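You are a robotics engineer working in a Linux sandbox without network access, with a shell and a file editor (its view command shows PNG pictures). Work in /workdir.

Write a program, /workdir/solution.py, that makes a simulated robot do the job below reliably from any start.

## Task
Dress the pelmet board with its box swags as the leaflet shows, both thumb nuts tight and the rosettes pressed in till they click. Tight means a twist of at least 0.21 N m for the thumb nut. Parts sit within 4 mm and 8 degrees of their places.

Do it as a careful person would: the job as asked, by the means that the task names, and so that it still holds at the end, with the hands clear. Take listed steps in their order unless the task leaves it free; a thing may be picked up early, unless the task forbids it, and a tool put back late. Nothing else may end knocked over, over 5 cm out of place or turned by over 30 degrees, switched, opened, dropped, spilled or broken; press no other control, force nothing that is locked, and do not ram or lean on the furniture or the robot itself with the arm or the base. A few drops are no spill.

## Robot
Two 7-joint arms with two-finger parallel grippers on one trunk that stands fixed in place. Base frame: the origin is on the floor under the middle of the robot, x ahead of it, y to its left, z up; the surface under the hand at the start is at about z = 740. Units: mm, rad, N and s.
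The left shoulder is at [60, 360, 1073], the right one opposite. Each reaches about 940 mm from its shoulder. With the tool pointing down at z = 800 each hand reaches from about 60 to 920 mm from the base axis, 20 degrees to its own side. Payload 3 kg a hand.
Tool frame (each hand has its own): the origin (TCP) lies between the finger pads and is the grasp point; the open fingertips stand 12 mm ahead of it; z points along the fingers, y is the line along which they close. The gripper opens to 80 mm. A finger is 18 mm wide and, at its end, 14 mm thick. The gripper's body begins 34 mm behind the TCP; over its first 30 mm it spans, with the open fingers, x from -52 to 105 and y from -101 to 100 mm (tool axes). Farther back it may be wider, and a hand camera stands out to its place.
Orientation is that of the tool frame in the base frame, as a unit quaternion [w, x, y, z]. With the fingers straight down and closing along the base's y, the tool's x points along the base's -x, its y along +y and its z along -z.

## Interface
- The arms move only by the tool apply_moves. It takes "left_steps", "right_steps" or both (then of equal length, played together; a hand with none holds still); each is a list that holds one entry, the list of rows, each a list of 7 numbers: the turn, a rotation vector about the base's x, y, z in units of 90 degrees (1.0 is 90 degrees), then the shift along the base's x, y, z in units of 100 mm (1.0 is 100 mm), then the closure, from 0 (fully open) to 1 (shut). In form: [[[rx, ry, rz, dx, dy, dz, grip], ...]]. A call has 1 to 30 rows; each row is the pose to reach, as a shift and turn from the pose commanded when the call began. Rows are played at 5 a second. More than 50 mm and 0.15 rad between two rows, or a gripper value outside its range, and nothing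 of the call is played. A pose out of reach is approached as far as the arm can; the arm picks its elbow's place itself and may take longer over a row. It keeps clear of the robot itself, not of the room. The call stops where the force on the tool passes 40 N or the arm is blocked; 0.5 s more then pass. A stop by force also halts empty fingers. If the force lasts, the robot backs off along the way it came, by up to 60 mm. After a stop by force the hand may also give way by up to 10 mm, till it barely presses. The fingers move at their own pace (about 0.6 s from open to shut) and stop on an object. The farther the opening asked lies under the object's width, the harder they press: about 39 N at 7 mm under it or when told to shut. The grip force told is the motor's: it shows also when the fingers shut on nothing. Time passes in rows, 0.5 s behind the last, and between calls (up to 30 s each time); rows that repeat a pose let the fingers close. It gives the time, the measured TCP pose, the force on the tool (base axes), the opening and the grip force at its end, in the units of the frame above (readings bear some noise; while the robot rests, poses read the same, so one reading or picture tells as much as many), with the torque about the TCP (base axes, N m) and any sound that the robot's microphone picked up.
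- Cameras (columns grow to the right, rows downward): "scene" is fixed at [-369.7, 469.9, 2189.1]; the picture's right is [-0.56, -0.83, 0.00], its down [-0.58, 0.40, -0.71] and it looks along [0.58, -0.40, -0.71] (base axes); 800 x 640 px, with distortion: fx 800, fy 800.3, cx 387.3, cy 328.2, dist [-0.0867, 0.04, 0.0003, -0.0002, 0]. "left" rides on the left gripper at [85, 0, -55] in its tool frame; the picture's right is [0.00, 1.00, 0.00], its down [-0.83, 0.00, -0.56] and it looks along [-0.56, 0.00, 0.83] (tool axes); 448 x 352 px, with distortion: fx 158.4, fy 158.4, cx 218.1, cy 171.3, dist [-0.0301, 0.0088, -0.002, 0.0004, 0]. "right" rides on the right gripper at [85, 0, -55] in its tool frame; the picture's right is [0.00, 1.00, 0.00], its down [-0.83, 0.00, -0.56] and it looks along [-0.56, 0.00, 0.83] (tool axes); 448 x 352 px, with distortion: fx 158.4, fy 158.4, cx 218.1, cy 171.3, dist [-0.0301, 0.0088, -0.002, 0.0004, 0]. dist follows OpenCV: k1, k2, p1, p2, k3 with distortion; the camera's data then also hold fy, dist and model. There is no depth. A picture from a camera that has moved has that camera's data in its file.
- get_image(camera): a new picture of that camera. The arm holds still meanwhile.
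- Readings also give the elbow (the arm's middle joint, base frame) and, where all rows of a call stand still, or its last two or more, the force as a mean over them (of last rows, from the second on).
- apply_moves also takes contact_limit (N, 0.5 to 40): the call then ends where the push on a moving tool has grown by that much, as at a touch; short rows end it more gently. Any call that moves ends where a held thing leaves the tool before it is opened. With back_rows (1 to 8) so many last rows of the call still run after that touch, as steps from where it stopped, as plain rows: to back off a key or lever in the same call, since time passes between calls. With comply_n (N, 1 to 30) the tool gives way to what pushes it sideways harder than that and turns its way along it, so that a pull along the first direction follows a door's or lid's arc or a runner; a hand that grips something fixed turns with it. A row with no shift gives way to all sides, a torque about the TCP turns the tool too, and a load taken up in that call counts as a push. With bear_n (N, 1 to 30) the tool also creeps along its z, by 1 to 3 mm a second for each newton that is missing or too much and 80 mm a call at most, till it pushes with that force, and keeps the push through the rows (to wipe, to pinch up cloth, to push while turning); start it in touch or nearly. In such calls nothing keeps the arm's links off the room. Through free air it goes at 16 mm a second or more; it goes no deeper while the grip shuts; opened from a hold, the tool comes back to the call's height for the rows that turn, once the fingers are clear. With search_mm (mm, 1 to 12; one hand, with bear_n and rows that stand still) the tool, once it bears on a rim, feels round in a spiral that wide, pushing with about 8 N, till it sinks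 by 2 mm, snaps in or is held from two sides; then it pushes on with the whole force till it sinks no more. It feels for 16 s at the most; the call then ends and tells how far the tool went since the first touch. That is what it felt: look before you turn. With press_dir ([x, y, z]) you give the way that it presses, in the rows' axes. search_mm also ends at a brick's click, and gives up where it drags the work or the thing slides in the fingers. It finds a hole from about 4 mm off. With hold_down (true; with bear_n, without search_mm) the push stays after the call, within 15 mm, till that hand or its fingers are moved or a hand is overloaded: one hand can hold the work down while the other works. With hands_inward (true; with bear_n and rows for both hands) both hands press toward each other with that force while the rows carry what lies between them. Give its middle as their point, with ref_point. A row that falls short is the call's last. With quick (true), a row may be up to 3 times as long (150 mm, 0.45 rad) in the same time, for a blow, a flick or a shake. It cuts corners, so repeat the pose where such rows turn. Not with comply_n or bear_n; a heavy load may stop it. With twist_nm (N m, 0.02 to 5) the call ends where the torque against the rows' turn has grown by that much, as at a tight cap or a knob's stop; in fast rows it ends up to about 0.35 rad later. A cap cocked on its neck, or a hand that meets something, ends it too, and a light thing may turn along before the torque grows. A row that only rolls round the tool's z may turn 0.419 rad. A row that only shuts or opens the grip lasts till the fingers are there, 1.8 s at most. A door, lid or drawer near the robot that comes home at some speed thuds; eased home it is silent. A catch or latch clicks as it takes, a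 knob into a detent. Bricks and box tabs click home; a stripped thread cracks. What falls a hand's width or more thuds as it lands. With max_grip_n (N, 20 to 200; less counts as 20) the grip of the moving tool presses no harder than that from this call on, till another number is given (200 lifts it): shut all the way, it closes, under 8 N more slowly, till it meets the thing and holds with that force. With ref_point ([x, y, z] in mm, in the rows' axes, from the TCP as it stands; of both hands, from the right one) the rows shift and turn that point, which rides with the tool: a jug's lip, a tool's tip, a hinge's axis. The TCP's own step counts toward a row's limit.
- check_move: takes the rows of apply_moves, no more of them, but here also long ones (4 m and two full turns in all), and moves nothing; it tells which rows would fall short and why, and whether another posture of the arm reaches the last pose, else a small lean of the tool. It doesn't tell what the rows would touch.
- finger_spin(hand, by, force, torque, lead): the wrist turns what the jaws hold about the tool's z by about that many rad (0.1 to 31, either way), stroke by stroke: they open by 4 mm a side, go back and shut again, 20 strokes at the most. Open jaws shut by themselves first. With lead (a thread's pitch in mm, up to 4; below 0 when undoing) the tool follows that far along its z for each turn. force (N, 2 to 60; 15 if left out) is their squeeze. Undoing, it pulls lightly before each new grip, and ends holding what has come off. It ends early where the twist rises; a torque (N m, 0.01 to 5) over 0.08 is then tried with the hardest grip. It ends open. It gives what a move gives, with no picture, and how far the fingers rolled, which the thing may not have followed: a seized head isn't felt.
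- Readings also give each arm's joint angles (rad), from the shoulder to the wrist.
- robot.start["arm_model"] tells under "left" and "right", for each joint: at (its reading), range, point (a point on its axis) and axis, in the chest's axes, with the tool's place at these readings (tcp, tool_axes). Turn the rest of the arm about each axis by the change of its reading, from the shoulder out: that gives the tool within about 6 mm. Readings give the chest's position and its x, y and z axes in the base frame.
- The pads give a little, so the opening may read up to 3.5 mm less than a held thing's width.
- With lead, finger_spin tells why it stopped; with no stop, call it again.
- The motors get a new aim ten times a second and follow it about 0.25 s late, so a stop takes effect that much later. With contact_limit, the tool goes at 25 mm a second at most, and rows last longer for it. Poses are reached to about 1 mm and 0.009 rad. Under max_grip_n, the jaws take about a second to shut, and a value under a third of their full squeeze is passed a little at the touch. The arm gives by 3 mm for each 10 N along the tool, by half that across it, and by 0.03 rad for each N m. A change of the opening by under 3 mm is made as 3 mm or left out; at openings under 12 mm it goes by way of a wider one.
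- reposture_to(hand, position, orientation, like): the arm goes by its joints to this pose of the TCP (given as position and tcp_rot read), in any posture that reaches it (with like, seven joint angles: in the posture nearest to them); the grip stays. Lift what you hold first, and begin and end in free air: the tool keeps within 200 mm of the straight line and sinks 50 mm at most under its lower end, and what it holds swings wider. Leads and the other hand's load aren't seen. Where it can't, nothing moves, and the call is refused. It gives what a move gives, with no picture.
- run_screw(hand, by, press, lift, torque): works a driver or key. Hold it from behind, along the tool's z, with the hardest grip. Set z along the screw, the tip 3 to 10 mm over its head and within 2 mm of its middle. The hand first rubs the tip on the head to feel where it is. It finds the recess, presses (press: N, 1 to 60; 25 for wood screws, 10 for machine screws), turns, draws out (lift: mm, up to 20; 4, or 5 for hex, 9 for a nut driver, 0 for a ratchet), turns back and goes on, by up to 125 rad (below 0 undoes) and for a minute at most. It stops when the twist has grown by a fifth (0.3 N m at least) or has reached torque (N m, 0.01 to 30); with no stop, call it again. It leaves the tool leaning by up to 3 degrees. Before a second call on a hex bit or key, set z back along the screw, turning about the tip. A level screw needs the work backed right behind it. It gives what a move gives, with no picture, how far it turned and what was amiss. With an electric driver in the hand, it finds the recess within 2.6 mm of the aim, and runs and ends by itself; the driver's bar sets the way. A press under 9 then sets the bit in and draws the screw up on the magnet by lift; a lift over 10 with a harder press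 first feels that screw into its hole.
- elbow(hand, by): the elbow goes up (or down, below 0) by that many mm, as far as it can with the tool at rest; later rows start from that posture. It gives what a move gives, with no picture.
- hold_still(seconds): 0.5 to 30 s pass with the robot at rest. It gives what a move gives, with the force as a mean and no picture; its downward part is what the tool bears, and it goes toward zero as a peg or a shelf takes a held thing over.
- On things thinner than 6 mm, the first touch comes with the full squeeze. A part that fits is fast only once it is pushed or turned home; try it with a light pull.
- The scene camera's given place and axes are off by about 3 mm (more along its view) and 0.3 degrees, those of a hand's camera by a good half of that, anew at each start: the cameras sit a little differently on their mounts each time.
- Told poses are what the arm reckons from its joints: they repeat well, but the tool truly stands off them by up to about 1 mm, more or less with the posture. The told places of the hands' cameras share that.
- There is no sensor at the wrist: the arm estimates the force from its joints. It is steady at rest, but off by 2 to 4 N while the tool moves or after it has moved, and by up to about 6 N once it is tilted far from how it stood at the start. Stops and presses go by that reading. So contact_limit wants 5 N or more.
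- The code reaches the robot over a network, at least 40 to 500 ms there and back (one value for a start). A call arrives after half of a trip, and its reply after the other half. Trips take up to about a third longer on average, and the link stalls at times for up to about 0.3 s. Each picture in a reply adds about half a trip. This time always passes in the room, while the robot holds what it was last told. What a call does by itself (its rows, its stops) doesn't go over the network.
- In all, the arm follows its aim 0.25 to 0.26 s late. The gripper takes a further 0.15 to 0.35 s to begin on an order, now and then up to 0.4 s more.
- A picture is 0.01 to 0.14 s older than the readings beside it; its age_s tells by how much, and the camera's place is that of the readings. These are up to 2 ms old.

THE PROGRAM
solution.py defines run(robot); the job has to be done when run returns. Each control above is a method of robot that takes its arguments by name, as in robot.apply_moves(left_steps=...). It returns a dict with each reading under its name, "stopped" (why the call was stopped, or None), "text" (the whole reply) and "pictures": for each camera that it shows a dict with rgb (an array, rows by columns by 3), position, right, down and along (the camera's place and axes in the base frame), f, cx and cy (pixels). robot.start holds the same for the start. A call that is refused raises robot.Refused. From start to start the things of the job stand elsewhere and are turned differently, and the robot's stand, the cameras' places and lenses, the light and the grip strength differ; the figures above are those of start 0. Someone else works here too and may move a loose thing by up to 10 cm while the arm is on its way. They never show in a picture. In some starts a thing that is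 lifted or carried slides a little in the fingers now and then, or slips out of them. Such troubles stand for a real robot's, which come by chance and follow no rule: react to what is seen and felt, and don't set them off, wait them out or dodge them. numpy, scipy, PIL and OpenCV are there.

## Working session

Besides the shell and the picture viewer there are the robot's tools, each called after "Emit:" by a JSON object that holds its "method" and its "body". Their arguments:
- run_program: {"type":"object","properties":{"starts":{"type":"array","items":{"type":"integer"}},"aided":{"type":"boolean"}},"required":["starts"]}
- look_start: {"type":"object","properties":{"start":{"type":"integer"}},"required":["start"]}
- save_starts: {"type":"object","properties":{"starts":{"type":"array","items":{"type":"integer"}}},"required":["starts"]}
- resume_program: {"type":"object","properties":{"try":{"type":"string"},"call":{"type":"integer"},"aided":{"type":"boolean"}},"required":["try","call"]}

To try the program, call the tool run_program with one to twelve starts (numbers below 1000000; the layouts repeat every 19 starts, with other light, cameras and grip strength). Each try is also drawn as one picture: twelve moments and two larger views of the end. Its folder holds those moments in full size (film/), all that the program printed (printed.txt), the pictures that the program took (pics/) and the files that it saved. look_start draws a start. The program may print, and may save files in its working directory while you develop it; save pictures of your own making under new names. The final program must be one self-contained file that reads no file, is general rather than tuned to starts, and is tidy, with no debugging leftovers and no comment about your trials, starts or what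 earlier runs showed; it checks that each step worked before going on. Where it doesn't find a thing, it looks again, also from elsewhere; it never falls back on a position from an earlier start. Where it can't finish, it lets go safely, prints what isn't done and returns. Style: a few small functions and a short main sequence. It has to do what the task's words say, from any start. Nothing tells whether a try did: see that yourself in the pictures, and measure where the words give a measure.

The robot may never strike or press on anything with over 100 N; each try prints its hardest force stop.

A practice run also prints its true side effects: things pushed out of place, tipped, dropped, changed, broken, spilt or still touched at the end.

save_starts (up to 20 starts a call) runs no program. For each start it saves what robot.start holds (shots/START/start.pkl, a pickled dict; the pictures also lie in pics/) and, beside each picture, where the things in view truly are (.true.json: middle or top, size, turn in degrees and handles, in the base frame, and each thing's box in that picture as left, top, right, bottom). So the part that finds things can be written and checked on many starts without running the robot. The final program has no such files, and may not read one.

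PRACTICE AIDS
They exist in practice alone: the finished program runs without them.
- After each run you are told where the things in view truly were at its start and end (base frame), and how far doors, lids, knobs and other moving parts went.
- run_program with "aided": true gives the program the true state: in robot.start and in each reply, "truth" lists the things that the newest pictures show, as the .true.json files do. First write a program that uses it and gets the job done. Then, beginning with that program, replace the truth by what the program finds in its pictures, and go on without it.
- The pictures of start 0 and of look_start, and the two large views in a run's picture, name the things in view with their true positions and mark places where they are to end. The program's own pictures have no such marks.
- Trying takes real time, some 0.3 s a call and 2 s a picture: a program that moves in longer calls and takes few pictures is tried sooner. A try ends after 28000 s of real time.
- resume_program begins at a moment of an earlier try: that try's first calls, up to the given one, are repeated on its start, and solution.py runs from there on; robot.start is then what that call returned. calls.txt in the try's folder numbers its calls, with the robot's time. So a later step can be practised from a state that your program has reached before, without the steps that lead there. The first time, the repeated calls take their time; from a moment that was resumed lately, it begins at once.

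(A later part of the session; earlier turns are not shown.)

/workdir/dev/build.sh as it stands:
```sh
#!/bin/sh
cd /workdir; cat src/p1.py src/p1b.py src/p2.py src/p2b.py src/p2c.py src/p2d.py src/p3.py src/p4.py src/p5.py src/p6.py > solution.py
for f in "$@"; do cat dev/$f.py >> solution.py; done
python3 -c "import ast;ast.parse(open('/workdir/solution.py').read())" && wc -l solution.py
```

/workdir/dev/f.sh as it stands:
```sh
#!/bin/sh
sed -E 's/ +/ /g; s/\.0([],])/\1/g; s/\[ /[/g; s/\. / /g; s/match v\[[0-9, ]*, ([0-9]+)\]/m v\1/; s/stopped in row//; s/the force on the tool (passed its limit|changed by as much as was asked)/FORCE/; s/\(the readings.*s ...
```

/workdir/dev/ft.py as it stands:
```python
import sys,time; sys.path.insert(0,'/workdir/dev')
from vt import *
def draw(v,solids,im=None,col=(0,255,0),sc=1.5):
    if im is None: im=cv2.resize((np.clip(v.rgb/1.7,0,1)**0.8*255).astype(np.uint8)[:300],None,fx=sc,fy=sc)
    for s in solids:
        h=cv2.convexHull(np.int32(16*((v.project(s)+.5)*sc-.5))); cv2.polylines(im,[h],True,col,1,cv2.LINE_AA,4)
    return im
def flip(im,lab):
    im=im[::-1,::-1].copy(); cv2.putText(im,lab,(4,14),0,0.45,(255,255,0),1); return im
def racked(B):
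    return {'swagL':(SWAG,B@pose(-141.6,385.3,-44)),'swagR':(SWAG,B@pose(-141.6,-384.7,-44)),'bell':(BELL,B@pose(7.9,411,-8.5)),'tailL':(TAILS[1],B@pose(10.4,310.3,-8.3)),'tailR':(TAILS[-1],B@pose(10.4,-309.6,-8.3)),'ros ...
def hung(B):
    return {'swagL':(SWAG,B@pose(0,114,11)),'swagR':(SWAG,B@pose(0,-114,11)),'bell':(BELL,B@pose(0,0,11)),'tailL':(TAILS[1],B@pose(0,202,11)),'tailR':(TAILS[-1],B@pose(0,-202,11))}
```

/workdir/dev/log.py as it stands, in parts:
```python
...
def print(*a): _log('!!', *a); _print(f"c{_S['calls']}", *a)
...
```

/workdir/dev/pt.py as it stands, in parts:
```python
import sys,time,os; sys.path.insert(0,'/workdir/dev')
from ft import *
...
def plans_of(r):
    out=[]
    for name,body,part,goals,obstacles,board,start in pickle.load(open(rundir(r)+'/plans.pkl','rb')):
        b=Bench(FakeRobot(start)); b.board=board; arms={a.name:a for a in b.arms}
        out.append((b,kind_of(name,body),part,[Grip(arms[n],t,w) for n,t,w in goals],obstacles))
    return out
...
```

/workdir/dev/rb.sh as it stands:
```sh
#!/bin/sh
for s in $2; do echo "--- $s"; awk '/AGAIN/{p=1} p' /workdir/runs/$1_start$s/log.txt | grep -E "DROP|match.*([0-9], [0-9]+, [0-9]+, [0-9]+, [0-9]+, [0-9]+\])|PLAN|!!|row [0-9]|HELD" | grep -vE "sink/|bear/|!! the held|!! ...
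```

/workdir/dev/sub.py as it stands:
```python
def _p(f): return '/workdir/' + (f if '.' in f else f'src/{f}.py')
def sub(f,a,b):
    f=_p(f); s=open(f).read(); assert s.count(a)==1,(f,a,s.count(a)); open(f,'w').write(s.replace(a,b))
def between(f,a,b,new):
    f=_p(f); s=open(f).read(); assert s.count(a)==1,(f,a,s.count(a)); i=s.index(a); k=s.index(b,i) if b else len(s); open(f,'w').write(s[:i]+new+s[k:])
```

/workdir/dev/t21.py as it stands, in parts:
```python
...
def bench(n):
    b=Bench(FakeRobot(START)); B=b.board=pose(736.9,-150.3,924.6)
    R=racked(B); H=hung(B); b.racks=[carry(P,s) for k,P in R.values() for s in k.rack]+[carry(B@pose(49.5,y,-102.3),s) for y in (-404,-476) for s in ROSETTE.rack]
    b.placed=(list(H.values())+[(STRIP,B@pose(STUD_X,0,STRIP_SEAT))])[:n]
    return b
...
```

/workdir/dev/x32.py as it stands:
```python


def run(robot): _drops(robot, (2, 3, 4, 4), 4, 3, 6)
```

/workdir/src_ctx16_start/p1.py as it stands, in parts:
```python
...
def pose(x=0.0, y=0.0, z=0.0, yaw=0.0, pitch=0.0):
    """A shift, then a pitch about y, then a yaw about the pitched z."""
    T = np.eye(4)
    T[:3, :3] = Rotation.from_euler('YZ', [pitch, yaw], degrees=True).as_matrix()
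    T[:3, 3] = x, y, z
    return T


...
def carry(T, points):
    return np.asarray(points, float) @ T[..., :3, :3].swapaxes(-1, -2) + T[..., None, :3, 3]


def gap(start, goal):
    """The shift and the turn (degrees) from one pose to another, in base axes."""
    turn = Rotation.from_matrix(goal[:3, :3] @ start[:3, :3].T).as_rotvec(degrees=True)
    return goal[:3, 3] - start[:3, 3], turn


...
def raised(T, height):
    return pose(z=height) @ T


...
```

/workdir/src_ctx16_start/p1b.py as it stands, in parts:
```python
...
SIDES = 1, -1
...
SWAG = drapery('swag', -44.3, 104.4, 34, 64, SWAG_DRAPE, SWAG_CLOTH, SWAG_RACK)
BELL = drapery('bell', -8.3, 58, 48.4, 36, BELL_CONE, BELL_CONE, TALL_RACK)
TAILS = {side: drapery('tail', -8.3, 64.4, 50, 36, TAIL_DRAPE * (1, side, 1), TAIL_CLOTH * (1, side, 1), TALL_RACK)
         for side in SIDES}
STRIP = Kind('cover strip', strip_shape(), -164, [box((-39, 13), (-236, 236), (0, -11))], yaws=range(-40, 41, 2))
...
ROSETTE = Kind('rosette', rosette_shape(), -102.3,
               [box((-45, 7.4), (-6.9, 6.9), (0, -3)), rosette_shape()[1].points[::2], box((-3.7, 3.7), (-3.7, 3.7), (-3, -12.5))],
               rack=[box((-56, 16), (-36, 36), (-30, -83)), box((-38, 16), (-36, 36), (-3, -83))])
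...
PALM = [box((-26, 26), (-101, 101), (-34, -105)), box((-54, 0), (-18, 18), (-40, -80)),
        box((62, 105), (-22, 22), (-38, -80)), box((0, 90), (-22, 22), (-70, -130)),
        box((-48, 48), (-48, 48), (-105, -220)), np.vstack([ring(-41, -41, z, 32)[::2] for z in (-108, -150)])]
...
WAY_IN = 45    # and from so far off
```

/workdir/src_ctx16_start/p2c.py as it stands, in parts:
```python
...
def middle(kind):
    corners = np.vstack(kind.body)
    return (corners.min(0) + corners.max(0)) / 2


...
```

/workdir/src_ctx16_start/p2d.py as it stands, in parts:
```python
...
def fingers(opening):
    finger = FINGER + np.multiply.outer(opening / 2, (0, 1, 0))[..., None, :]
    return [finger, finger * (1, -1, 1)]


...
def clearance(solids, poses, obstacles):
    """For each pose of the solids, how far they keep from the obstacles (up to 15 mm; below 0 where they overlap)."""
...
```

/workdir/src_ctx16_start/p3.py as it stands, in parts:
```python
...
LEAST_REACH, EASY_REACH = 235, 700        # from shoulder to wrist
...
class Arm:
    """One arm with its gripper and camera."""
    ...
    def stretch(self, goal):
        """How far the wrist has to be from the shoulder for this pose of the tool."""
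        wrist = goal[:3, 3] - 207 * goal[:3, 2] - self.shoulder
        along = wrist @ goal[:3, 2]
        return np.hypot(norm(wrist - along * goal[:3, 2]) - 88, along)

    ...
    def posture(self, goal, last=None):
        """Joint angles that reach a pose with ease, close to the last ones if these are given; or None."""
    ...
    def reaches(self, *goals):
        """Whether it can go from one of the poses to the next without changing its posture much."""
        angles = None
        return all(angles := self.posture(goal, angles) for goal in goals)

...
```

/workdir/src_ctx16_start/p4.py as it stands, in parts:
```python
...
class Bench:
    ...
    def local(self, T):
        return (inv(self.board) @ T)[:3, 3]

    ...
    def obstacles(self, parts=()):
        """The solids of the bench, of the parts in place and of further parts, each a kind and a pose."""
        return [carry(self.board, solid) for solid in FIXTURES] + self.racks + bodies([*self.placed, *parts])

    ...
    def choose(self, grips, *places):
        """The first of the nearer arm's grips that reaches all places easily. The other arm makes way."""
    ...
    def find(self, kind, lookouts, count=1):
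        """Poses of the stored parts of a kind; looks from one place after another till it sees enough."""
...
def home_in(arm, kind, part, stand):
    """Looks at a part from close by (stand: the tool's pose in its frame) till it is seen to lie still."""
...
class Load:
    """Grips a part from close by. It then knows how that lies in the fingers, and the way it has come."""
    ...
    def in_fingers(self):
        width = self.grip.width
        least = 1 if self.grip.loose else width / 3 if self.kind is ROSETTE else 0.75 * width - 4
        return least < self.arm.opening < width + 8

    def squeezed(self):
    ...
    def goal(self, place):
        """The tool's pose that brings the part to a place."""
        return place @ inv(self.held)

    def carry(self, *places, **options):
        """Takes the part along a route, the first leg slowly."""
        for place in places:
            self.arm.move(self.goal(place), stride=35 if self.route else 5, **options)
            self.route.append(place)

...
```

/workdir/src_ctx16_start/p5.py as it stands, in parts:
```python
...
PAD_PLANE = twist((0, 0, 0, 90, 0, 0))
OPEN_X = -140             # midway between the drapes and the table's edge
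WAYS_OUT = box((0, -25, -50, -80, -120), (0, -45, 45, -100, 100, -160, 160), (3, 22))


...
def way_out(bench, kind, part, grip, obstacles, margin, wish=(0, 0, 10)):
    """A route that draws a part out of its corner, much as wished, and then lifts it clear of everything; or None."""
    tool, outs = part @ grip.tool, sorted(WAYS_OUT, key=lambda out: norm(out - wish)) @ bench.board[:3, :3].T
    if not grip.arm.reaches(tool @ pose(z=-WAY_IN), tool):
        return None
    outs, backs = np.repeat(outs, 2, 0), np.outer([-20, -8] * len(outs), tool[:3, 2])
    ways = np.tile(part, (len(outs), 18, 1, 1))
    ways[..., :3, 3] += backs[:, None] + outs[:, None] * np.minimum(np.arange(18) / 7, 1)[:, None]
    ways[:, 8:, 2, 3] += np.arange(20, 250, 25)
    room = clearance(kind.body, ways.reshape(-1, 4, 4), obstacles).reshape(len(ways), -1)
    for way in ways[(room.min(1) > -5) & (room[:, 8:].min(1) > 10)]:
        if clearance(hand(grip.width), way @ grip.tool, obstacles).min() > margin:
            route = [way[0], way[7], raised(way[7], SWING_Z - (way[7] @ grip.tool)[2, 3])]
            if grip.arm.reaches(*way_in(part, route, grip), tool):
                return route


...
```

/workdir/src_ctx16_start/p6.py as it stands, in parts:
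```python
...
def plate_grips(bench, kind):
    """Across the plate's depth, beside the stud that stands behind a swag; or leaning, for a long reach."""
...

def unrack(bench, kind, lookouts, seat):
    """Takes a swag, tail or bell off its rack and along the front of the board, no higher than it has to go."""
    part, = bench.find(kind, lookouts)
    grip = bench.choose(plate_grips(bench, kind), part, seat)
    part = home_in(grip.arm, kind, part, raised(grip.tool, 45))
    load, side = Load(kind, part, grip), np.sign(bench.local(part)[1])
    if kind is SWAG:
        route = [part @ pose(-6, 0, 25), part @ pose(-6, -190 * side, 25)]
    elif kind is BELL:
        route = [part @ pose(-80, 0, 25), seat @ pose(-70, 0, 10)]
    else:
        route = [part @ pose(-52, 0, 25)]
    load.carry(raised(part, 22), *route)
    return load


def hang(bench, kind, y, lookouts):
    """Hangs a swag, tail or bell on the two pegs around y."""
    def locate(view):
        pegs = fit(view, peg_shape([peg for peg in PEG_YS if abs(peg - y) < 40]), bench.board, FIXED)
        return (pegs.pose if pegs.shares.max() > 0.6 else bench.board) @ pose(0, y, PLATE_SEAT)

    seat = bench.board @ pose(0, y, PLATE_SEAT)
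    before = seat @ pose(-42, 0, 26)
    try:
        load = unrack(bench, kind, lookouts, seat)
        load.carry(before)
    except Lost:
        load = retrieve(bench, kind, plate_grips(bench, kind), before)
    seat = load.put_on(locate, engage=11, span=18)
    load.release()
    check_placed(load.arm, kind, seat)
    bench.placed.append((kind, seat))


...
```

```bash
cd /workdir && for r in runs/043_* runs/057_* runs/070_* runs/073_*; do s=$(awk '/^==/{st=$2" "$3" "$4} /^!!/{print st": "$0}' $r/log.txt 2>/dev/null | sed -E "s/; [0-9] more tries//; s/!! //; s/stopped in row [0-9]+( of [0-9]+)?//; s/[][',]//g; s/ -?[0-9]+:/:/; s/the //g; s/held thing left tool/SLIP/; s/hang //; s/ call//" | cut -c1-50 | uniq -c | sed -E 's/^ +//' | tr '\n' ';' | cut -c1-330); [ -n "$s" ] && echo "${r#runs/} $s"; done
```

```text
043_start203 1 free_strip : thumb nut is not where it was;
043_start204 1 swag:  (left hand): SLIP;4 swag: no swag is to be seen;1 swag: Gave up: no swag is to be seen. Not done: ri;
043_start205 1 free_strip : thumb nut is not where it was;1 bell:  (right hand): SLIP;3 bell: no bell is to be seen;1 bell: Gave up: no bell is to be seen. Not done: be;
043_start206 4 set_rosette -1: rosette is no longer as it was gri;1 set_rosette -1: Gave up: rosette is no longer as i;
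043_start209 1 tail:  (left hand): SLIP;3 tail: no tail is to be seen;1 tail: Gave up: no tail is to be seen. Not done: le;
057_start212 1 free_strip : thumb nut is not where it was;
057_start216 1 tail:  (left hand): SLIP;1 set_nut -1:  (right hand): SLIP;6 set_nut 1: no thumb nut is to be seen;1 set_nut 1: Gave up: no thumb nut is to be seen. No;
057_start217 1 free_strip : thumb nut is not where it was;
057_start221 1 free_strip : thumb nut is not where it was;5 free_strip :  (left hand): force on tool changed b;1 free_strip : Gave up:  (left hand): force on tool ;
057_start222 2 swag:  (left hand): SLIP;1 set_nut -1:  (right hand): SLIP;1 set_nut 1: thumb nut lies out of reach;5 set_nut 1: no thumb nut is to be seen;1 set_nut 1: Gave up: no thumb nut is to be seen. No;
057_start224 6 survey : board is not to be seen;1 survey : Gave up: board is not to be seen. Not don;
070_start227 1 set_nut 1:  (right hand): force on tool changed by;
070_start228 1 free_strip : fingers missed thumb nut;
070_start229 1 tail:  (left hand): SLIP;2 tail: tail had to be drawn out of a corner;1 tail:  (right hand): force on tool changed by as m;2 tail: tail is not to be found on bench;1 tail: Gave up: tail is not to be found on bench. N;
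070_start230 1 set_nut 1:  (right hand): SLIP;
070_start231 1 free_strip :  (right hand): SLIP;1 tail:  (right hand): SLIP;5 tail: tail lies out of reach;1 tail: Gave up: tail lies out of reach. Not done: r;
070_start233 1 lay_strip :  (right hand): SLIP;1 press_rosette 1: rosette does not sit in its place;
070_start234 1 free_strip :  (right hand): SLIP;1 bell:  (left hand): SLIP;1 bell: bell had to be drawn out of a corner;1 set_nut 1:  (right hand): SLIP;2 set_rosette 1:  (right hand): SLIP;1 set_rosette -1: rosette is not to be found on benc;2 set_rosette -1: rosette lies out of reach;1 set_rosette -1: rosette is not to be found on benc;2 s
070_start235 1 free_strip : fingers missed thumb nut;1 tail:  (left hand): SLIP;
070_start243 1 swag:  (right hand): SLIP;1 tail:  (right hand): SLIP;2 set_nut 1:  (right hand): SLIP;
073_start236 1 free_strip : thumb nut is not where it was;1 bell:  (left hand): SLIP;7 bell: bell lies out of reach;1 bell: Gave up: bell lies out of reach. Not done: b;
073_start237 1 set_nut -1:  (right hand): SLIP;8 set_nut 1: no thumb nut is to be seen;1 set_nut 1: Gave up: no thumb nut is to be seen. No;
073_start242 1 set_nut -1: thumb nut is not where it was;
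073_start245 1 free_strip : thumb nut is not where it was;2 set_nut 1:  (right hand): SLIP;
073_start246 1 swag:  (left hand): SLIP;2 bell:  (left hand): SLIP;2 set_nut -1:  (right hand): SLIP;
073_start262 1 free_strip : thumb nut is not where it was;1 swag:  (right hand): SLIP;1 bell:  (right hand): SLIP;7 bell: bell is not to be found on bench;1 bell: Gave up: bell is not to be found on bench. N;
```

```bash
cd /workdir && for r in runs/057_* runs/058_* runs/070_* runs/073_*; do awk -v r=${r#runs/} '/^==/{st=$2" "$3} /^  c.*held thing left/{print r, st, $0}' $r/log.txt 2>/dev/null; done | sed -E "s/[][',]//g; s/ +/ /g; s/ F .*//; s/hang //" | awk '{n=NF; printf "%s %s %s: %.0f %.0f %.0f\n",$1,$2,($2~/nut|ros/?$3:""),$(n-5),$(n-4),$(n-3)}' | sort -k2,2 | column -c 160
```

```text
bash: column: command not found
```

```bash
cd /workdir && for r in runs/057_* runs/058_* runs/070_* runs/073_*; do awk -v r=${r#runs/} '/^==/{st=$2" "$3} /^  c.*held thing left/{print r, st, $0}' $r/log.txt 2>/dev/null; done | sed -E "s/[][',]/ /g; s/ +/ /g; s/ F .*//; s/hang //; s/_start/:/" | awk '{n=NF; printf "%s %s (%.0f %.0f %.0f)\n",$2,$1,$(n-5),$(n-4),$(n-3)}' | sort | tr '\n' ';'
```

```text
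bell 070:234 (-80 269 23);bell 073:236 (-80 297 24);bell 073:246 (-52 0 43);bell 073:246 (-80 259 23);bell 073:262 (-83 410 23);free_strip 070:231 (-196 149 -146);free_strip 070:234 (-195 -124 -147);lay_strip 070:233 (-138 -66 -139);set_nut 057:216 (-151 -60 -140);set_nut 057:222 (-58 -86 75);set_nut 058:221 (-195 135 -144);set_nut 070:230 (-150 -59 -147);set_nut 070:234 (-150 -60 -147);set_nut 070:243 (-144 65 -146);set_nut 070:243 (-145 61 -102);set_nut 073:237 (-150 -60 -41);set_nut 073:245 (-149 59 -147);set_nut 073:245 (-149 61 76);set_nut 073:246 (-150 59 -147);set_nut 073:246 (-151 -60 -65);set_rosette 058:221 (-91 91 78);set_rosette 070:234 (-121 140 78);set_rosette 070:234 (-122 40 77);swag 057:222 (-147 410 -16);swag 057:222 (-147 410 -16);swag 070:243 (-146 -410 -22);swag 073:246 (-148 408 -17);swag 073:262 (-153 257 -14);tail 057:216 (-7 312 19);tail 058:216 (-78 301 23);tail 070:229 (-56 200 42);tail 070:231 (-55 -310 22);tail 070:235 (-5 310 13);tail 070:243 (-3 -309 17);
```

```bash
cd /workdir && cat > /tmp/e.py <<'E'
import sys; sys.path.insert(0,'/workdir/dev')
from sub import *
sub('p4',"""        width = self.grip.width
        least = 1 if self.grip.loose else width / 3 if self.kind is ROSETTE else 0.75 * width - 4
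        return least < self.arm.opening < width + 8
""","""        width, opening = self.grip.width, self.arm.opening
        if self.grip.loose:
            return opening > 1
        return (width / 3 if self.kind is ROSETTE else 0.75 * width - 4) < opening < width + 8
""")
sub('p5',"""    tool, outs = part @ grip.tool, sorted(WAYS_OUT, key=lambda out: norm(out - wish)) @ bench.board[:3, :3].T
    if not grip.arm.reaches(tool @ pose(z=-WAY_IN), tool):
        return None
    outs, backs = np.repeat(outs, 2, 0), np.outer([-20, -8] * len(outs), tool[:3, 2])
""","""    tool, to_edge = part @ grip.tool, min(EDGE_X - bench.local(part @ pose(*middle(kind)))[0], 0)
    if not grip.arm.reaches(tool @ pose(z=-WAY_IN), tool):
        return None
    outs = sorted(WAYS_OUT[WAYS_OUT[:, 0] >= to_edge], key=lambda out: norm(out - wish)) @ bench.board[:3, :3].T
    outs, backs = np.repeat(outs, 2, 0), np.outer([-20, -8] * len(outs), tool[:3, 2])
""")
sub('p5',"""OPEN_X = -140             # midway between the drapes and the table's edge
""","""OPEN_X = -140             # midway between the drapes and the table's edge
EDGE_X = -180             # nothing is drawn nearer to that edge
""")
between('p6','def unrack(','def hang(','''def unrack(bench, kind, lookouts, seat):
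    """Takes a swag, tail or bell off its rack and along the board: low, and leaning over the open table."""
    part, = bench.find(kind, lookouts)
    grip = bench.choose(plate_grips(bench, kind), part, seat)
    part = home_in(grip.arm, kind, part, raised(grip.tool, 45))
    load, side = Load(kind, part, grip), np.sign(bench.local(part)[1])
    if kind is BELL:
        route = [part @ pose(-80, 0, 25), seat @ pose(-70, 0, 10)]
    elif kind is SWAG:
        route = [part @ pose(-4, y * side, 25, pitch=12) for y in (0, -190)] + [seat @ pose(-75, 0, 10, pitch=-20)]
    else:
        route = [part @ pose(-70, 0, 25, pitch=-20), seat @ pose(-60, 0, 20, pitch=-20)]
    load.carry(raised(part, 22), *route)
    return load


''')
E
python3 /tmp/e.py && cat > dev/t48.py <<'E'
from pt import *
def path(A,B_,n=12):
    sh,tu=gap(A,B_); W=[]
    for k in np.linspace(1/n,1,n):
        T=A.copy(); T[:3,3]+=k*sh; T[:3,:3]=Rotation.from_rotvec(k*tu,degrees=True).as_matrix()@T[:3,:3]; W.append(T)
    return np.array(W)
Arm.park=lambda s:None
for r in ('070_start231','066_start15'):
    b=plans_of(r)[0][0]; B=b.board
    for kind0 in 'swag','tail':
      for side in SIDES:
        if kind0=='tail':
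            kind=TAILS[side]; part=B@pose(10.4,310*side,-8.3); seat=B@pose(0,202*side,11)
            obs=b.obstacles([(SWAG,B@pose(0,114*s,11)) for s in SIDES]+[(BELL,B@pose(0,0,11))])+[carry(part,s) for s in kind.rack]
            route=[part @ pose(-70, 0, 25, pitch=-20), seat @ pose(-60, 0, 20, pitch=-20)]
        else:
            kind=SWAG; part=B@pose(-141.6,385*side,-44); seat=B@pose(0,114*side,11)
            others=[(TAILS[s],B@pose(10.4,310*s,-8.3)) for s in SIDES]+[(BELL,B@pose(7.9,411,-8.3))]
            obs=b.obstacles(others+[(STRIP,B@pose(-125,0,-164))]+[(SWAG,B@pose(0,114,11))]*(side<0))+[carry(T,s) for k,T in others+[(kind,part)] for s in k.rack]
            route=[part @ pose(-4, y * side, 25, pitch=12) for y in (0, -190)] + [seat @ pose(-75, 0, 10, pitch=-20)]
        g=b.choose(plate_grips(b,kind),part,seat)
        rg=np.array(g.arm.model['range']); g.arm.model=dict(g.arm.model); g.arm.model['range']=rg+(-0.4,0.4)
        R=[raised(part,22),*route,seat@pose(-42,0,26)]; cl=[]
        for A,B_ in zip(R,R[1:]):
            W=path(A@g.tool,B_@g.tool)
            cl.append((round(clearance(kind.body,W@inv(g.tool),obs).min()),round(clearance(fingers(50)+PALM,W,obs).min())))
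        qs=[g.arm.posture(T@g.tool) for T in R]
        print(r[9:],kind0,side,g.arm.name,cl,'stretch',[round(g.arm.stretch(T@g.tool)) for T in R],'margin',[q and round(float(np.minimum(q-rg[:,0],rg[:,1]-q).min()),2) for q in qs])
        g.arm.model['range']=rg
E
cd dev && python3 t48.py
```

```text
231 swag 1 left [(3, 14), (11, 14), (15, 15), (15, 15)] stretch [455, 498, 557, 560, 651] margin [0.79, 0.95, 1.19, 1.18, 1.04]
231 swag -1 right [(3, 14), (11, 14), (15, 15), (15, 15)] stretch [478, 519, 487, 448, 554] margin [0.87, 1.03, 0.91, 0.76, 1.18]
231 tail 1 left [(1, 15), (7, 15), (9, 15)] stretch [621, 487, 534, 615] margin [1.12, 0.92, 1.11, 1.18]
231 tail -1 right [(1, 15), (7, 15), (9, 15)] stretch [597, 458, 451, 542] margin [1.2, 0.81, 0.77, 1.13]
15 swag 1 right [(3, 14), (11, 14), (15, 15), (15, 15)] stretch [429, 454, 325, 245, 348] margin [0.7, 0.78, 0.36, 0.1, 0.42]
15 swag -1 right [(3, 14), (11, 14), (15, 15), (15, 15)] stretch [368, 397, 287, 218, 327] margin [0.49, 0.59, 0.23, None, 0.36]
15 tail 1 right [(1, 15), (7, 15), (9, 15)] stretch [492, 392, 315, 391] margin [0.93, 0.6, 0.32, 0.57]
15 tail -1 right [(1, 15), (7, 15), (9, 15)] stretch [421, 303, 247, 336] margin [0.67, 0.31, 0.12, 0.38]
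```

```bash
cd /workdir && cat > /tmp/e.py <<'E'
import sys; sys.path.insert(0,'/workdir/dev')
from sub import *
sub('p6',"""        route = [part @ pose(-4, y * side, 25, pitch=12) for y in (0, -190)] + [seat @ pose(-75, 0, 10, pitch=-20)]
    else:
        route = [part @ pose(-70, 0, 25, pitch=-20), seat @ pose(-60, 0, 20, pitch=-20)]
""","""        route = [load.leaning(part @ pose(-4, y * side, 25), 12) for y in (0, -190)]
        route += [load.leaning(seat @ pose(-75, 0, 10), -20)]
    else:
        route = [load.leaning(place, -20) for place in (part @ pose(-70, 0, 25), seat @ pose(-60, 0, 20))]
""")
sub('p4','''    def carry(self, *places, **options):
''','''    def leaning(self, place, pitch):
        """The place with a lean to it, unless the arm cannot fold far enough for that."""
        leant = place @ pose(pitch=pitch)
        return leant if self.arm.stretch(self.goal(leant)) > LEAST_REACH + 30 else place

    def carry(self, *places, **options):
''')
E
python3 /tmp/e.py && sed -i 's/^def run(robot): _drops.*/def run(robot): _drops(robot, (2, 2, 3), 3, 3, 6)/' dev/x32.py && dev/build.sh log drop x29 x31 x32
```

```text
1738 solution.py
```

Emit:
{"method": "run_program", "body": {"starts": [0,1,2,3,4,5,6,15], "aided": true}}

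```text
start 0: the program ran to its end; ended at 2138 s after 694 calls; force stops 1, the hardest at 51 N; side effects: pm nut1 on the floor; picture: runs/075_start0/film.png
truly, at the start (base frame, mm): sample swag middle [587.0, 235.0, 815.0], turned -90.0 degrees; sample swag middle [587.0, -535.0, 815.0], turned -90.0 degrees; pleated tail middle [733.0, 160.0, 832.0], turned -90.0 degrees; pleated tail middle [733.0, -460.0, 832.0], turned -90.0 degrees; fabric bell middle [732.0, 260.0, 858.0], turned -90.0 degrees; cover strip middle [647.0, -173.0, 756.0], turned -90.0 degrees; thumb nut middle [576.0, -149.0, 747.0], turned -62.0 degrees; gold rosette middle [760.0, -554.0, 814.0], turned -90.0 degrees; thumb nut middle [548.0, -91.0, 747.0], turned -84.0 degrees; gold rosette middle [760.0, -626.0, 814.0], turned -90.0 degrees
truly, at the end (base frame, mm): sample swag middle [727.0, -37.0, 870.0], turned -90.0 degrees; sample swag middle [718.0, -676.0, 802.0], turned -58.0 degrees; pleated tail middle [733.0, 160.0, 832.0], turned -90.0 degrees; pleated tail middle [733.0, -460.0, 832.0], turned -90.0 degrees; fabric bell middle [732.0, 260.0, 858.0], turned -90.0 degrees; cover strip middle [550.0, -174.0, 751.0], turned -79.0 degrees; thumb nut middle [529.0, -304.0, 747.0], turned -62.0 degrees; gold rosette middle [760.0, -554.0, 814.0], turned -90.0 degrees; gold rosette middle [691.0, -576.0, 771.0], turned 91.0 degrees
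the left swag: PLACED after 3 drops
the right swag: LOST after 1 drops

start 1: the program ran to its end; ended at 990 s after 338 calls; force stops 0; side effects: none; picture: runs/075_start1/film.png
truly, at the start (base frame, mm): sample swag middle [587.0, 235.0, 815.0], turned -90.0 degrees; sample swag middle [587.0, -535.0, 815.0], turned -90.0 degrees; pleated tail middle [733.0, 160.0, 832.0], turned -90.0 degrees; pleated tail middle [733.0, -460.0, 832.0], turned -90.0 degrees; fabric bell middle [732.0, 260.0, 858.0], turned -90.0 degrees; cover strip middle [665.0, -131.0, 756.0], turned -95.0 degrees; thumb nut middle [560.0, -51.0, 747.0], turned -120.0 degrees; gold rosette middle [760.0, -554.0, 814.0], turned -90.0 degrees; thumb nut middle [583.0, -154.0, 747.0], turned -87.0 degrees; gold rosette middle [760.0, -626.0, 814.0], turned -90.0 degrees
truly, at the end (base frame, mm): sample swag middle [766.0, -759.0, 765.0], turned 171.0 degrees; sample swag middle [586.0, -535.0, 815.0], turned -90.0 degrees; pleated tail middle [733.0, 160.0, 832.0], turned -90.0 degrees; pleated tail middle [733.0, -460.0, 832.0], turned -90.0 degrees; fabric bell middle [732.0, 260.0, 858.0], turned -90.0 degrees; cover strip middle [590.0, -138.0, 755.0], turned -83.0 degrees; thumb nut middle [533.0, -10.0, 747.0], turned -116.0 degrees; gold rosette middle [760.0, -554.0, 814.0], turned -90.0 degrees; thumb nut middle [542.0, -257.0, 747.0], turned -87.0 degrees; gold rosette middle [761.0, -620.0, 814.0], turned -103.0 degrees
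the left swag: LOST after 2 drops

start 2: the program ran to its end; ended at 669 s after 219 calls; force stops 0; side effects: none; picture: runs/075_start2/film.png
truly, at the start (base frame, mm): sample swag middle [587.0, 235.0, 815.0], turned -90.0 degrees; sample swag middle [587.0, -535.0, 815.0], turned -90.0 degrees; pleated tail middle [733.0, 160.0, 832.0], turned -90.0 degrees; pleated tail middle [733.0, -460.0, 832.0], turned -90.0 degrees; fabric bell middle [732.0, 260.0, 858.0], turned -90.0 degrees; cover strip middle [650.0, -170.0, 756.0], turned -90.0 degrees; thumb nut middle [586.0, -142.0, 747.0], turned -96.0 degrees; gold rosette middle [761.0, -554.0, 814.0], turned -90.0 degrees; thumb nut middle [573.0, -209.0, 747.0], turned -102.0 degrees; gold rosette middle [761.0, -626.0, 814.0], turned -90.0 degrees
truly, at the end (base frame, mm): sample swag middle [727.0, -35.0, 870.0], turned -90.0 degrees; sample swag middle [642.0, -381.0, 761.0], turned -105.0 degrees; pleated tail middle [733.0, 160.0, 832.0], turned -90.0 degrees; pleated tail middle [733.0, -460.0, 832.0], turned -90.0 degrees; fabric bell middle [732.0, 260.0, 858.0], turned -90.0 degrees; cover strip middle [610.0, -169.0, 756.0], turned -94.0 degrees; thumb nut middle [543.0, -46.0, 747.0], turned -96.0 degrees; gold rosette middle [761.0, -554.0, 814.0], turned -90.0 degrees; thumb nut middle [543.0, -294.0, 747.0], turned -103.0 degrees; gold rosette middle [761.0, -626.0, 814.0], turned -90.0 degrees
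the right swag: LOST after 1 drops

start 3: the program ran to its end; ended at 783 s after 261 calls; force stops 0; side effects: pm swag l on the floor; picture: runs/075_start3/film.png
truly, at the start (base frame, mm): sample swag middle [587.0, 235.0, 815.0], turned -90.0 degrees; sample swag middle [587.0, -535.0, 815.0], turned -90.0 degrees; pleated tail middle [733.0, 160.0, 832.0], turned -90.0 degrees; pleated tail middle [733.0, -460.0, 832.0], turned -90.0 degrees; fabric bell middle [732.0, 260.0, 858.0], turned -90.0 degrees; cover strip middle [657.0, -127.0, 756.0], turned -90.0 degrees; thumb nut middle [576.0, -159.0, 747.0], turned -100.0 degrees; gold rosette middle [760.0, -554.0, 814.0], turned -90.0 degrees; thumb nut middle [569.0, -102.0, 747.0], turned -119.0 degrees; gold rosette middle [760.0, -626.0, 814.0], turned -90.0 degrees
truly, at the end (base frame, mm): sample swag middle [339.0, -770.0, 25.0], turned -174.0 degrees; sample swag middle [586.0, -536.0, 815.0], turned -89.0 degrees; pleated tail middle [733.0, 160.0, 832.0], turned -90.0 degrees; pleated tail middle [733.0, -460.0, 832.0], turned -90.0 degrees; fabric bell middle [732.0, 260.0, 858.0], turned -90.0 degrees; cover strip middle [609.0, -129.0, 756.0], turned -79.0 degrees; thumb nut middle [543.0, -251.0, 747.0], turned -101.0 degrees; gold rosette middle [760.0, -554.0, 814.0], turned -90.0 degrees; thumb nut middle [541.0, -2.0, 747.0], turned -92.0 degrees; gold rosette middle [760.0, -626.0, 814.0], turned -90.0 degrees
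the left swag: LOST after 1 drops

start 4: the program ran to its end; ended at 342 s after 158 calls; force stops 0; side effects: pm swag l on the floor; picture: runs/075_start4/film.png
truly, at the start (base frame, mm): sample swag middle [587.0, 235.0, 815.0], turned -90.0 degrees; sample swag middle [587.0, -535.0, 815.0], turned -90.0 degrees; pleated tail middle [733.0, 160.0, 832.0], turned -90.0 degrees; pleated tail middle [733.0, -460.0, 832.0], turned -90.0 degrees; fabric bell middle [732.0, 260.0, 858.0], turned -90.0 degrees; cover strip middle [667.0, -142.0, 756.0], turned -99.0 degrees; thumb nut middle [555.0, -64.0, 747.0], turned -104.0 degrees; gold rosette middle [760.0, -554.0, 814.0], turned -90.0 degrees; thumb nut middle [551.0, -140.0, 747.0], turned -95.0 degrees; gold rosette middle [760.0, -626.0, 814.0], turned -90.0 degrees
truly, at the end (base frame, mm): sample swag middle [392.0, 134.0, 25.0], turned -129.0 degrees; sample swag middle [587.0, -535.0, 815.0], turned -90.0 degrees; pleated tail middle [733.0, 160.0, 832.0], turned -90.0 degrees; pleated tail middle [733.0, -460.0, 832.0], turned -90.0 degrees; fabric bell middle [732.0, 260.0, 858.0], turned -90.0 degrees; cover strip middle [585.0, -142.0, 753.0], turned -90.0 degrees; thumb nut middle [542.0, -18.0, 747.0], turned -104.0 degrees; gold rosette middle [760.0, -554.0, 814.0], turned -90.0 degrees; thumb nut middle [542.0, -268.0, 747.0], turned -95.0 degrees; gold rosette middle [760.0, -626.0, 814.0], turned -90.0 degrees
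the left swag: LOST after 1 drops

start 5: the program ran to its end; ended at 383 s after 157 calls; force stops 0; side effects: pm swag l on the floor; picture: runs/075_start5/film.png
truly, at the start (base frame, mm): sample swag middle [587.0, 235.0, 815.0], turned -90.0 degrees; sample swag middle [587.0, -535.0, 815.0], turned -90.0 degrees; pleated tail middle [733.0, 160.0, 832.0], turned -90.0 degrees; pleated tail middle [733.0, -460.0, 832.0], turned -90.0 degrees; fabric bell middle [732.0, 260.0, 858.0], turned -90.0 degrees; cover strip middle [641.0, -157.0, 756.0], turned -87.0 degrees; thumb nut middle [552.0, -100.0, 747.0], turned -100.0 degrees; gold rosette middle [760.0, -554.0, 814.0], turned -90.0 degrees; thumb nut middle [552.0, -173.0, 747.0], turned -115.0 degrees; gold rosette middle [760.0, -626.0, 814.0], turned -90.0 degrees
truly, at the end (base frame, mm): sample swag middle [345.0, -122.0, 11.0], turned -155.0 degrees; sample swag middle [587.0, -535.0, 815.0], turned -90.0 degrees; pleated tail middle [733.0, 160.0, 832.0], turned -90.0 degrees; pleated tail middle [733.0, -460.0, 832.0], turned -90.0 degrees; fabric bell middle [732.0, 260.0, 858.0], turned -90.0 degrees; cover strip middle [582.0, -158.0, 753.0], turned -90.0 degrees; thumb nut middle [541.0, -31.0, 747.0], turned -102.0 degrees; thumb nut middle [541.0, -281.0, 747.0], turned -113.0 degrees
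the left swag: LOST after 1 drops

start 6: the program ran to its end; ended at 2807 s after 908 calls; force stops 0; side effects: pm nut1 on the floor; picture: runs/075_start6/film.png
truly, at the start (base frame, mm): sample swag middle [587.0, 235.0, 815.0], turned -90.0 degrees; sample swag middle [587.0, -535.0, 815.0], turned -90.0 degrees; pleated tail middle [733.0, 160.0, 832.0], turned -90.0 degrees; pleated tail middle [733.0, -460.0, 832.0], turned -90.0 degrees; fabric bell middle [732.0, 260.0, 858.0], turned -90.0 degrees; cover strip middle [679.0, -151.0, 756.0], turned -88.0 degrees; thumb nut middle [558.0, -123.0, 747.0], turned -122.0 degrees; gold rosette middle [760.0, -554.0, 814.0], turned -90.0 degrees; thumb nut middle [561.0, -233.0, 747.0], turned -81.0 degrees; gold rosette middle [760.0, -626.0, 814.0], turned -90.0 degrees
truly, at the end (base frame, mm): sample swag middle [727.0, -37.0, 870.0], turned -90.0 degrees; sample swag middle [661.0, -775.0, 751.0], turned 100.0 degrees; pleated tail middle [733.0, 160.0, 832.0], turned -90.0 degrees; pleated tail middle [733.0, -460.0, 832.0], turned -90.0 degrees; fabric bell middle [732.0, 260.0, 858.0], turned -90.0 degrees; cover strip middle [544.0, -153.0, 750.0], turned -101.0 degrees; thumb nut middle [528.0, -23.0, 747.0], turned -116.0 degrees; gold rosette middle [760.0, -554.0, 814.0], turned -90.0 degrees; thumb nut middle [1021.0, -2.0, 7.0], turned -97.0 degrees; gold rosette middle [760.0, -626.0, 814.0], turned -90.0 degrees
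the left swag: PLACED after 3 drops
the right swag: LOST after 3 drops

start 15: the program ran to its end; ended at 602 s after 222 calls; force stops 0; side effects: none; picture: runs/075_start15/film.png
truly, at the start (base frame, mm): sample swag middle [581.0, -249.0, 815.0], turned -135.0 degrees; sample swag middle [37.0, -793.0, 815.0], turned -135.0 degrees; pleated tail middle [632.0, -405.0, 832.0], turned -135.0 degrees; pleated tail middle [193.0, -844.0, 832.0], turned -135.0 degrees; fabric bell middle [701.0, -334.0, 858.0], turned -135.0 degrees; cover strip middle [365.0, -569.0, 756.0], turned -137.0 degrees; thumb nut middle [324.0, -480.0, 747.0], turned -151.0 degrees; gold rosette middle [146.0, -930.0, 814.0], turned -135.0 degrees; thumb nut middle [244.0, -556.0, 747.0], turned -119.0 degrees; gold rosette middle [95.0, -980.0, 814.0], turned -135.0 degrees
truly, at the end (base frame, mm): sample swag middle [431.0, -361.0, 757.0], turned -120.0 degrees; sample swag middle [37.0, -793.0, 815.0], turned -135.0 degrees; pleated tail middle [632.0, -405.0, 832.0], turned -135.0 degrees; pleated tail middle [193.0, -844.0, 832.0], turned -135.0 degrees; fabric bell middle [701.0, -334.0, 858.0], turned -135.0 degrees; cover strip middle [309.0, -515.0, 753.0], turned -135.0 degrees; thumb nut middle [368.0, -397.0, 747.0], turned -157.0 degrees; gold rosette middle [146.0, -930.0, 814.0], turned -135.0 degrees; thumb nut middle [191.0, -574.0, 747.0], turned -112.0 degrees; gold rosette middle [95.0, -980.0, 814.0], turned -135.0 degrees
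the left swag: LOST after 2 drops
```

```bash
cd /workdir && dev/rb.sh 075 "0 1 2 3 4 5 6 15" 30
```

```text
--- 0
 DROP [-116 162 -3.]; v25 q 0.93 [-133 187 -164.] up [-0.99 -0.11 0.07]; PLAN [(lL 62)];!! the fingers missed the swag; v36 q 0.96 [-113 217 -167.] up [-0.99 -0.1 0.11]; PLAN [(l 58) (r 34)]; HELD; DROP [-88 130 13.]; v51 q 0.93 [-59 101 -164.] up [-0.97 0 0.25]; PLAN [(rL 37)];!! out; v62 q 0.95 [-99 84 -168.] up [-1 -0 0.03]; PLAN [(rL 46)]; c293 r STOP -77 21 -140 row 1;!! the fingers missed the swag; v73 q 0.94 [-107 107 -167.] up [-1 0.01 0.03]; PLAN [(lL 63)];!! out; v84 q 0.93 [-158 105 -168.] up [-1 -0 0.03]; PLAN [(l 58) (r 34)]; HELD; DROP [-144 196 -18.]; v99 q 0.96 [-109 213 -174.] up [-0.97 -0.08 0.22]; PLAN [(lL 57)];!! out;!! the left hand cannot reach; v110 q 0.97 [-145 115 -163.] up [-0.99 0.03 0.1 ]; PLAN [(l 58) (r 34)]; HELD; DROP [-75 -114 21.];
--- 1
 DROP [-145 194 -19.]; v25 q 0.93 [-124 212 -166.] up [-1 -0 0.]; PLAN [(lL 43)]; c124 l STOP -223 133 -129 row 3;!! the left hand cannot reach; v36 q 0.94 [-170 185 -167.] up [-1 -0.03 0.06]; PLAN [(l 58) (r 34)]; HELD; DROP [-75 114 21.]; v51 q 0.76 [-210 98 -153.] up [0.93 -0.32 -0.21]; PLAN [(l 58) (r 34)];!! MEASURE is no longer as it was gripped;!! is no longer as it was gripped; c277 r STOP -70 -529 -33 row 21; v66 q 0.49 [30 -607 -164.] up [1 0.03 -0.03];!! lies out of reach; v76 q 0.48 [29 -607 -165.] up [1 0.03 -0.02];!! lies out of reach;
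--- 2
 DROP [-144 -194 -19.]; v30 q 0.94 [-125 -225 -168.] up [-1 0 0.04]; PLAN [(rL 58)];!! the fingers missed the swag; v41 q 0.94 [-118 -222 -167.] up [-1 -0 0.03];!! lies out of reach; v51 q 0.93 [-118 -222 -167.] up [-1 -0 0.03]; PLAN [(rL 55)];!! out;
--- 3
 DROP [-103 147 4.]; v25 q 0.93 [-49 161 -159.] up [-0.99 -0 0.14]; PLAN [(lL 53)];!! out; v36 q 0.95 [-73 173 -160.] up [-0.99 -0.02 0.16]; PLAN [(rL 57)];!! out; v47 q 0.92 [-157 162 -165.] up [-0.99 -0.01 0.15]; PLAN [(r 58) (l 34)]; c226 l STOP -88 189 278 row 11; v60 q 0.00 [-336 -398 10.] up [0.87 0.44 -0.22];!! is not to be found on the bench;
--- 4
 DROP [-146 289 -19.]; v25 q 0.00 [55 4 68.] up [0.7 -0.32 -0.64];!! is not to be found on the bench; v35 q 0.00 [77 -211 76.] up [0.09 -0.86 0.51];!! is not to be found on the bench; v45 q 0.00 [-267 432 41.] up [0.68 0.64 0.36];!! is not to be found on the bench;
--- 5
 DROP [-53 114 32.]; v25 q 0.08 [-295 356 13.] up [-0.39 -0.45 0.8 ];!! is not to be found on the bench; v35 q 0.07 [-284 336 13.] up [0.33 0.79 0.52];!! is not to be found on the bench; v45 q 0.08 [-290 337 6.] up [0.33 0.64 0.7 ];!! is not to be found on the bench;
--- 6
 DROP [-145 226 -20.]; v25 q 0.94 [-182 252 -174.] up [-0.96 -0.13 0.24]; PLAN [(lL 58)];!! out;!! the left hand cannot reach; v36 q 0.83 [-181 181 -168.] up [-0.98 -0.02 0.19]; PLAN [(lL 60)];!! out; v47 q 0.94 [-182 140 -168.] up [-0.98 0.01 0.22]; PLAN [(l 58) (r 34)]; HELD; DROP [-144 228 -19.]; v62 q 0.92 [-192 270 -172.] up [-0.97 -0.13 0.23]; PLAN [(l 58) (r 34)]; v73 q 0.95 [-163 100 -157.] up [-0.98 -0.05 0.19]; PLAN [(l 58) (r 34)]; HELD; DROP [-145 258 -19.]; v88 q 0.93 [-154 297 -120.] up [0.01 0.12 0.99]; PLAN [(r 34)]; HELD; DROP [-76 -114 20.]; v105 q 0.54 [-163 -87 -139.] up [0.96 0.17 -0.21]; PLAN [(r 12) (l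 18) (r 34)]; c497 l STOP -150 235 275 row 8; c511 r STOP -69 -529 -50 row 24; v119 q 0.46 [-92 -606 -166.] up [1 0.03 -0 ]; PLAN [(r 12) (l 18) (r 34)]; HELD; DROP [-145 -193 -18.];
--- 15
 DROP [-145 323 -20.]; HELD; DROP [-145 227 -19.]; v29 q 0.89 [-183 239 -168.] up [-0.96 -0.09 0.27];!! lies out of reach; v39 q 0.89 [-184 240 -168.] up [-0.96 -0.08 0.26]; PLAN [(rL 60)];!! out; v50 q 0.94 [-179 199 -169.] up [-0.99 -0.04 0.12]; PLAN [(lL 62)];!! refused reposture_to it found no way there; nothing moved;!! the left hand cannot reach;
```

```bash
cd /workdir && grep -n -B9 -A8 "c226 " runs/075_start3/log.txt | dev/f.sh 190 | cut -d- -f2- | head -24; echo; grep -B7 -A4 "c497 " runs/075_start6/log.txt | dev/f.sh 190 | head -14; echo; grep -B3 -A2 "cannot reach" runs/075_start[016]/log.txt | cut -d/ -f3- | dev/f.sh 150 | head -24
```

```text
 PLAN [('r', [-22, 107, -37], [1, 0, 0], 58), ('l', [-6, 24, 5], [0, 0, -1], 34)] down [0.15 0.03 -0.99] out [-3 -1 23.] 6s
 c209 m v48 RE centre [-156 162 -166.] up [-0.99 -0.02 0.16] TRUE [-156 162 -164.] tilt 81 vs 81 moved [1 1 1 -1 -0 -1.]
 c210 t660 r open/apply_ [-162.31 271.2 -105.56 -5.2 -8.1 87.59] F [-1.8, -0.5, 0.1] o 76.0 
 c212 t664 r open/apply_ [-156.32 272.51 -151.46 -6.22 -8.24 88.38] F [-2, 0.2, 0.6] o 56.5 
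 TRUTH sample swag [687 -32 1175 2 49.] tool [575.59 -20.96 1161.16]
 TRUTH cover strip [609 -129 756 -79 0.] tool [575.59 -20.96 1161.16]
 c223 m v51 RE centre [-49 146 219.] up [-0.6 -0.09 0.79] TRUE [-51 119 248.] tilt 49 vs 38 moved [26 4 1 2 -11 20.]
 c223 v51 hand_over at [-64.81 190.47 265.68 -37.84 20.38 97.16] moved [-1.44 0.39 0.2 -1.05 -0.08 -1.02] [0.19 0.25 0.35]
 c225 t700 l open/apply_ [-98.08 209.41 305.87 -36.35 -9.3 11.78] F [0.9, -1.5, -1.2] o 51.9 
88.2 189.63 278.28 -36.95 -10.36 11.67] F [0.2, -1.3, -0.8] o 51.9 row 11 (left hand): touch 
 c227 t704 l open/apply_ [-88.1 189.64 278.28 -36.95 -10.24 11.67] F [0.2, -1.4, -0.9] o 79.8 
 q c229 travel [-0.24 -0.53 -0.22 2.14 -0.1 1.52 -0.42] [-340.55 710.31 317.17]
!!  11 (left hand): FORCE
 c235 t720 r put_back/repost [-32.26 -383.57 257.51 -10.76 -23.67 -14.74] F [-1.9, 0.2, -0.9] o 4.0 thud stopped (right hand): the held thing left the tool 
 c236 t722 r move/apply_ [-335.56 -409.5 257.72 -0.25 -0.23 0.1 ] F [-2.4, -2.6, -2.5] o 0.0 thud 
 TRUTH sample swag [339 -770 25 -174 101.] tool [678.22 248.77 1075.98]
 c238 v52 search [35.5 309.3 -1.3] [0.5 0.4 1 ] | [35.4 286.2 0.9] [0.3 1 0.1] | [-150.2 249.9 11.8] [0.9 0 0.4]
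 c240 v53 search [46.2 320.4 0.8] [0.4 0.4 1 ] | [47.1 297.4 0.7] [0.3 1 0.2] | [-177.6 252.6 11.3] [0.6 0.3 0 ]

 c481 t1478 r open/apply_ [-248.63 -83.7 -102.47 -6.54 -15 52.06] F [0.6, -0.1, -0.5] o 29.8 
 c483 t1483 r open/apply_ [-233.44 -78.19 -148.97 -9.51 -15.94 50.1 ] F [0.3, 0.3, 2.2] o 11.8 
 TRUTH sample swag [601 7 1181 -1 133.] tool [648.94 -50.12 1165.74]
 TRUTH thumb nut [541 -278 747 -80 0.] tool [648.94 -50.12 1165.74]
 c494 m v109 RE centre [-125 165 248.] up [0.66 -0.47 -0.59] TRUE [-136 158 256.] tilt 133 vs 126 moved [-10 -4 0 -1 7 12.]
 c494 v109 hand_over at [-117.68 106.79 216.47 81.62 -120.52 69.31] moved [0.34 -0.61 -0.09 0.31 -0.03 -0.92] [0.16 0 0.1 ]
 c496 t1518 l open/apply_ [-154.41 252.88 288.52 -49.15 -22.03 -21.25] F [-1.9, -1.8, -0.4] o 35.6 
 c497 t1520 l move/apply_ [-150.39 235.38 275.82 -49.54 -22.52 -21.26] F [-1.7, -2.6, 1] o 35.6 row 8 (left hand): touch 
 c498 t1522 l open/apply_ [-151.19 235.18 275.92 -49.52 -22.03 -21.13] F [-1.2, -2.7, 1] o 80.0 
 q c500 travel [0.02 -0.41 -0.19 2.1 0.41 1.35 -0.5 ] [-221.43 524.12 325.12]
 q c501 travel [-0.22 -0.52 -0.23 2.13 -0.11 1.52 -0.42] [-336.89 711.23 318.22]
!!  8 (left hand): FORCE

log.txt- c462 t1438 l open/apply_ [-125.68 13.54 -136.22 -26.03 -7.13 99.45] F [-0.1, -2.1, 3.9] o 72.9 
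log.txt-!! the swag had to be drawn out of a corner
log.txt- c464 t1440 l open/apply_ [-136.68 18.83 -110.72 -25.89 -7.39 99.3 ] F [-0.3, -2, -0.2] o 80.0 
log.txt:!! the left hand cannot reach
log.txt- q c468 travel [-0.35 0.84 1.37 1.61 -0.93 1.49 -2.78] [-148.19 145.07 119.17]
log.txt- q c469 travel [-0.15 0.52 0.85 1.57 -0.54 1.52 -1.87] [-128.23 232.05 120.44]
--
log.txt-!!  3 (left hand): the held thing left the tool
log.txt- c125 t335 l open/apply_ [-223.67 133.62 -129.2 -21.36 -24.58 95.8 ] F [-0.1, 1.1, -2.6] o 52.4 
log.txt- c126 t337 l open/apply_ [-223.67 133.62 -129.2 -21.36 -24.58 95.8 ] F [-0.3, 0.9, -2.6] o 80.0 
log.txt:!! the left hand cannot reach
log.txt- q c130 travel [-0.68 0.78 1.58 1.91 -0.92 1.57 -2.82] [-202.12 231.63 121.06]
log.txt- q c131 travel [-0.44 0.44 1.08 1.77 -0.55 1.62 -1.9 ] [-176.99 300.92 120.92]
--
log.txt- c125 t337 l open/apply_ [-114.96 67.91 -145.67 -4.88 -3.21 121.85] F [-0.8, -0.9, 0.8] o 66.7 
log.txt-!! the swag had to be drawn out of a corner
log.txt- c127 t340 l open/apply_ [-117.56 67.51 -115.47 -4.88 -3.07 121.86] F [-0.7, -1, -1.5] o 79.7 
log.txt:!! the left hand cannot reach
log.txt- q c131 travel [-0.26 0.98 1.44 1.46 -0.98 1.79 -2.75] [-162.92 148.97 122.52]
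log.txt- q c132 travel [-0.12 0.64 0.96 1.46 -0.6 1.75 -1.84] [-156.17 211.88 122.72]
```

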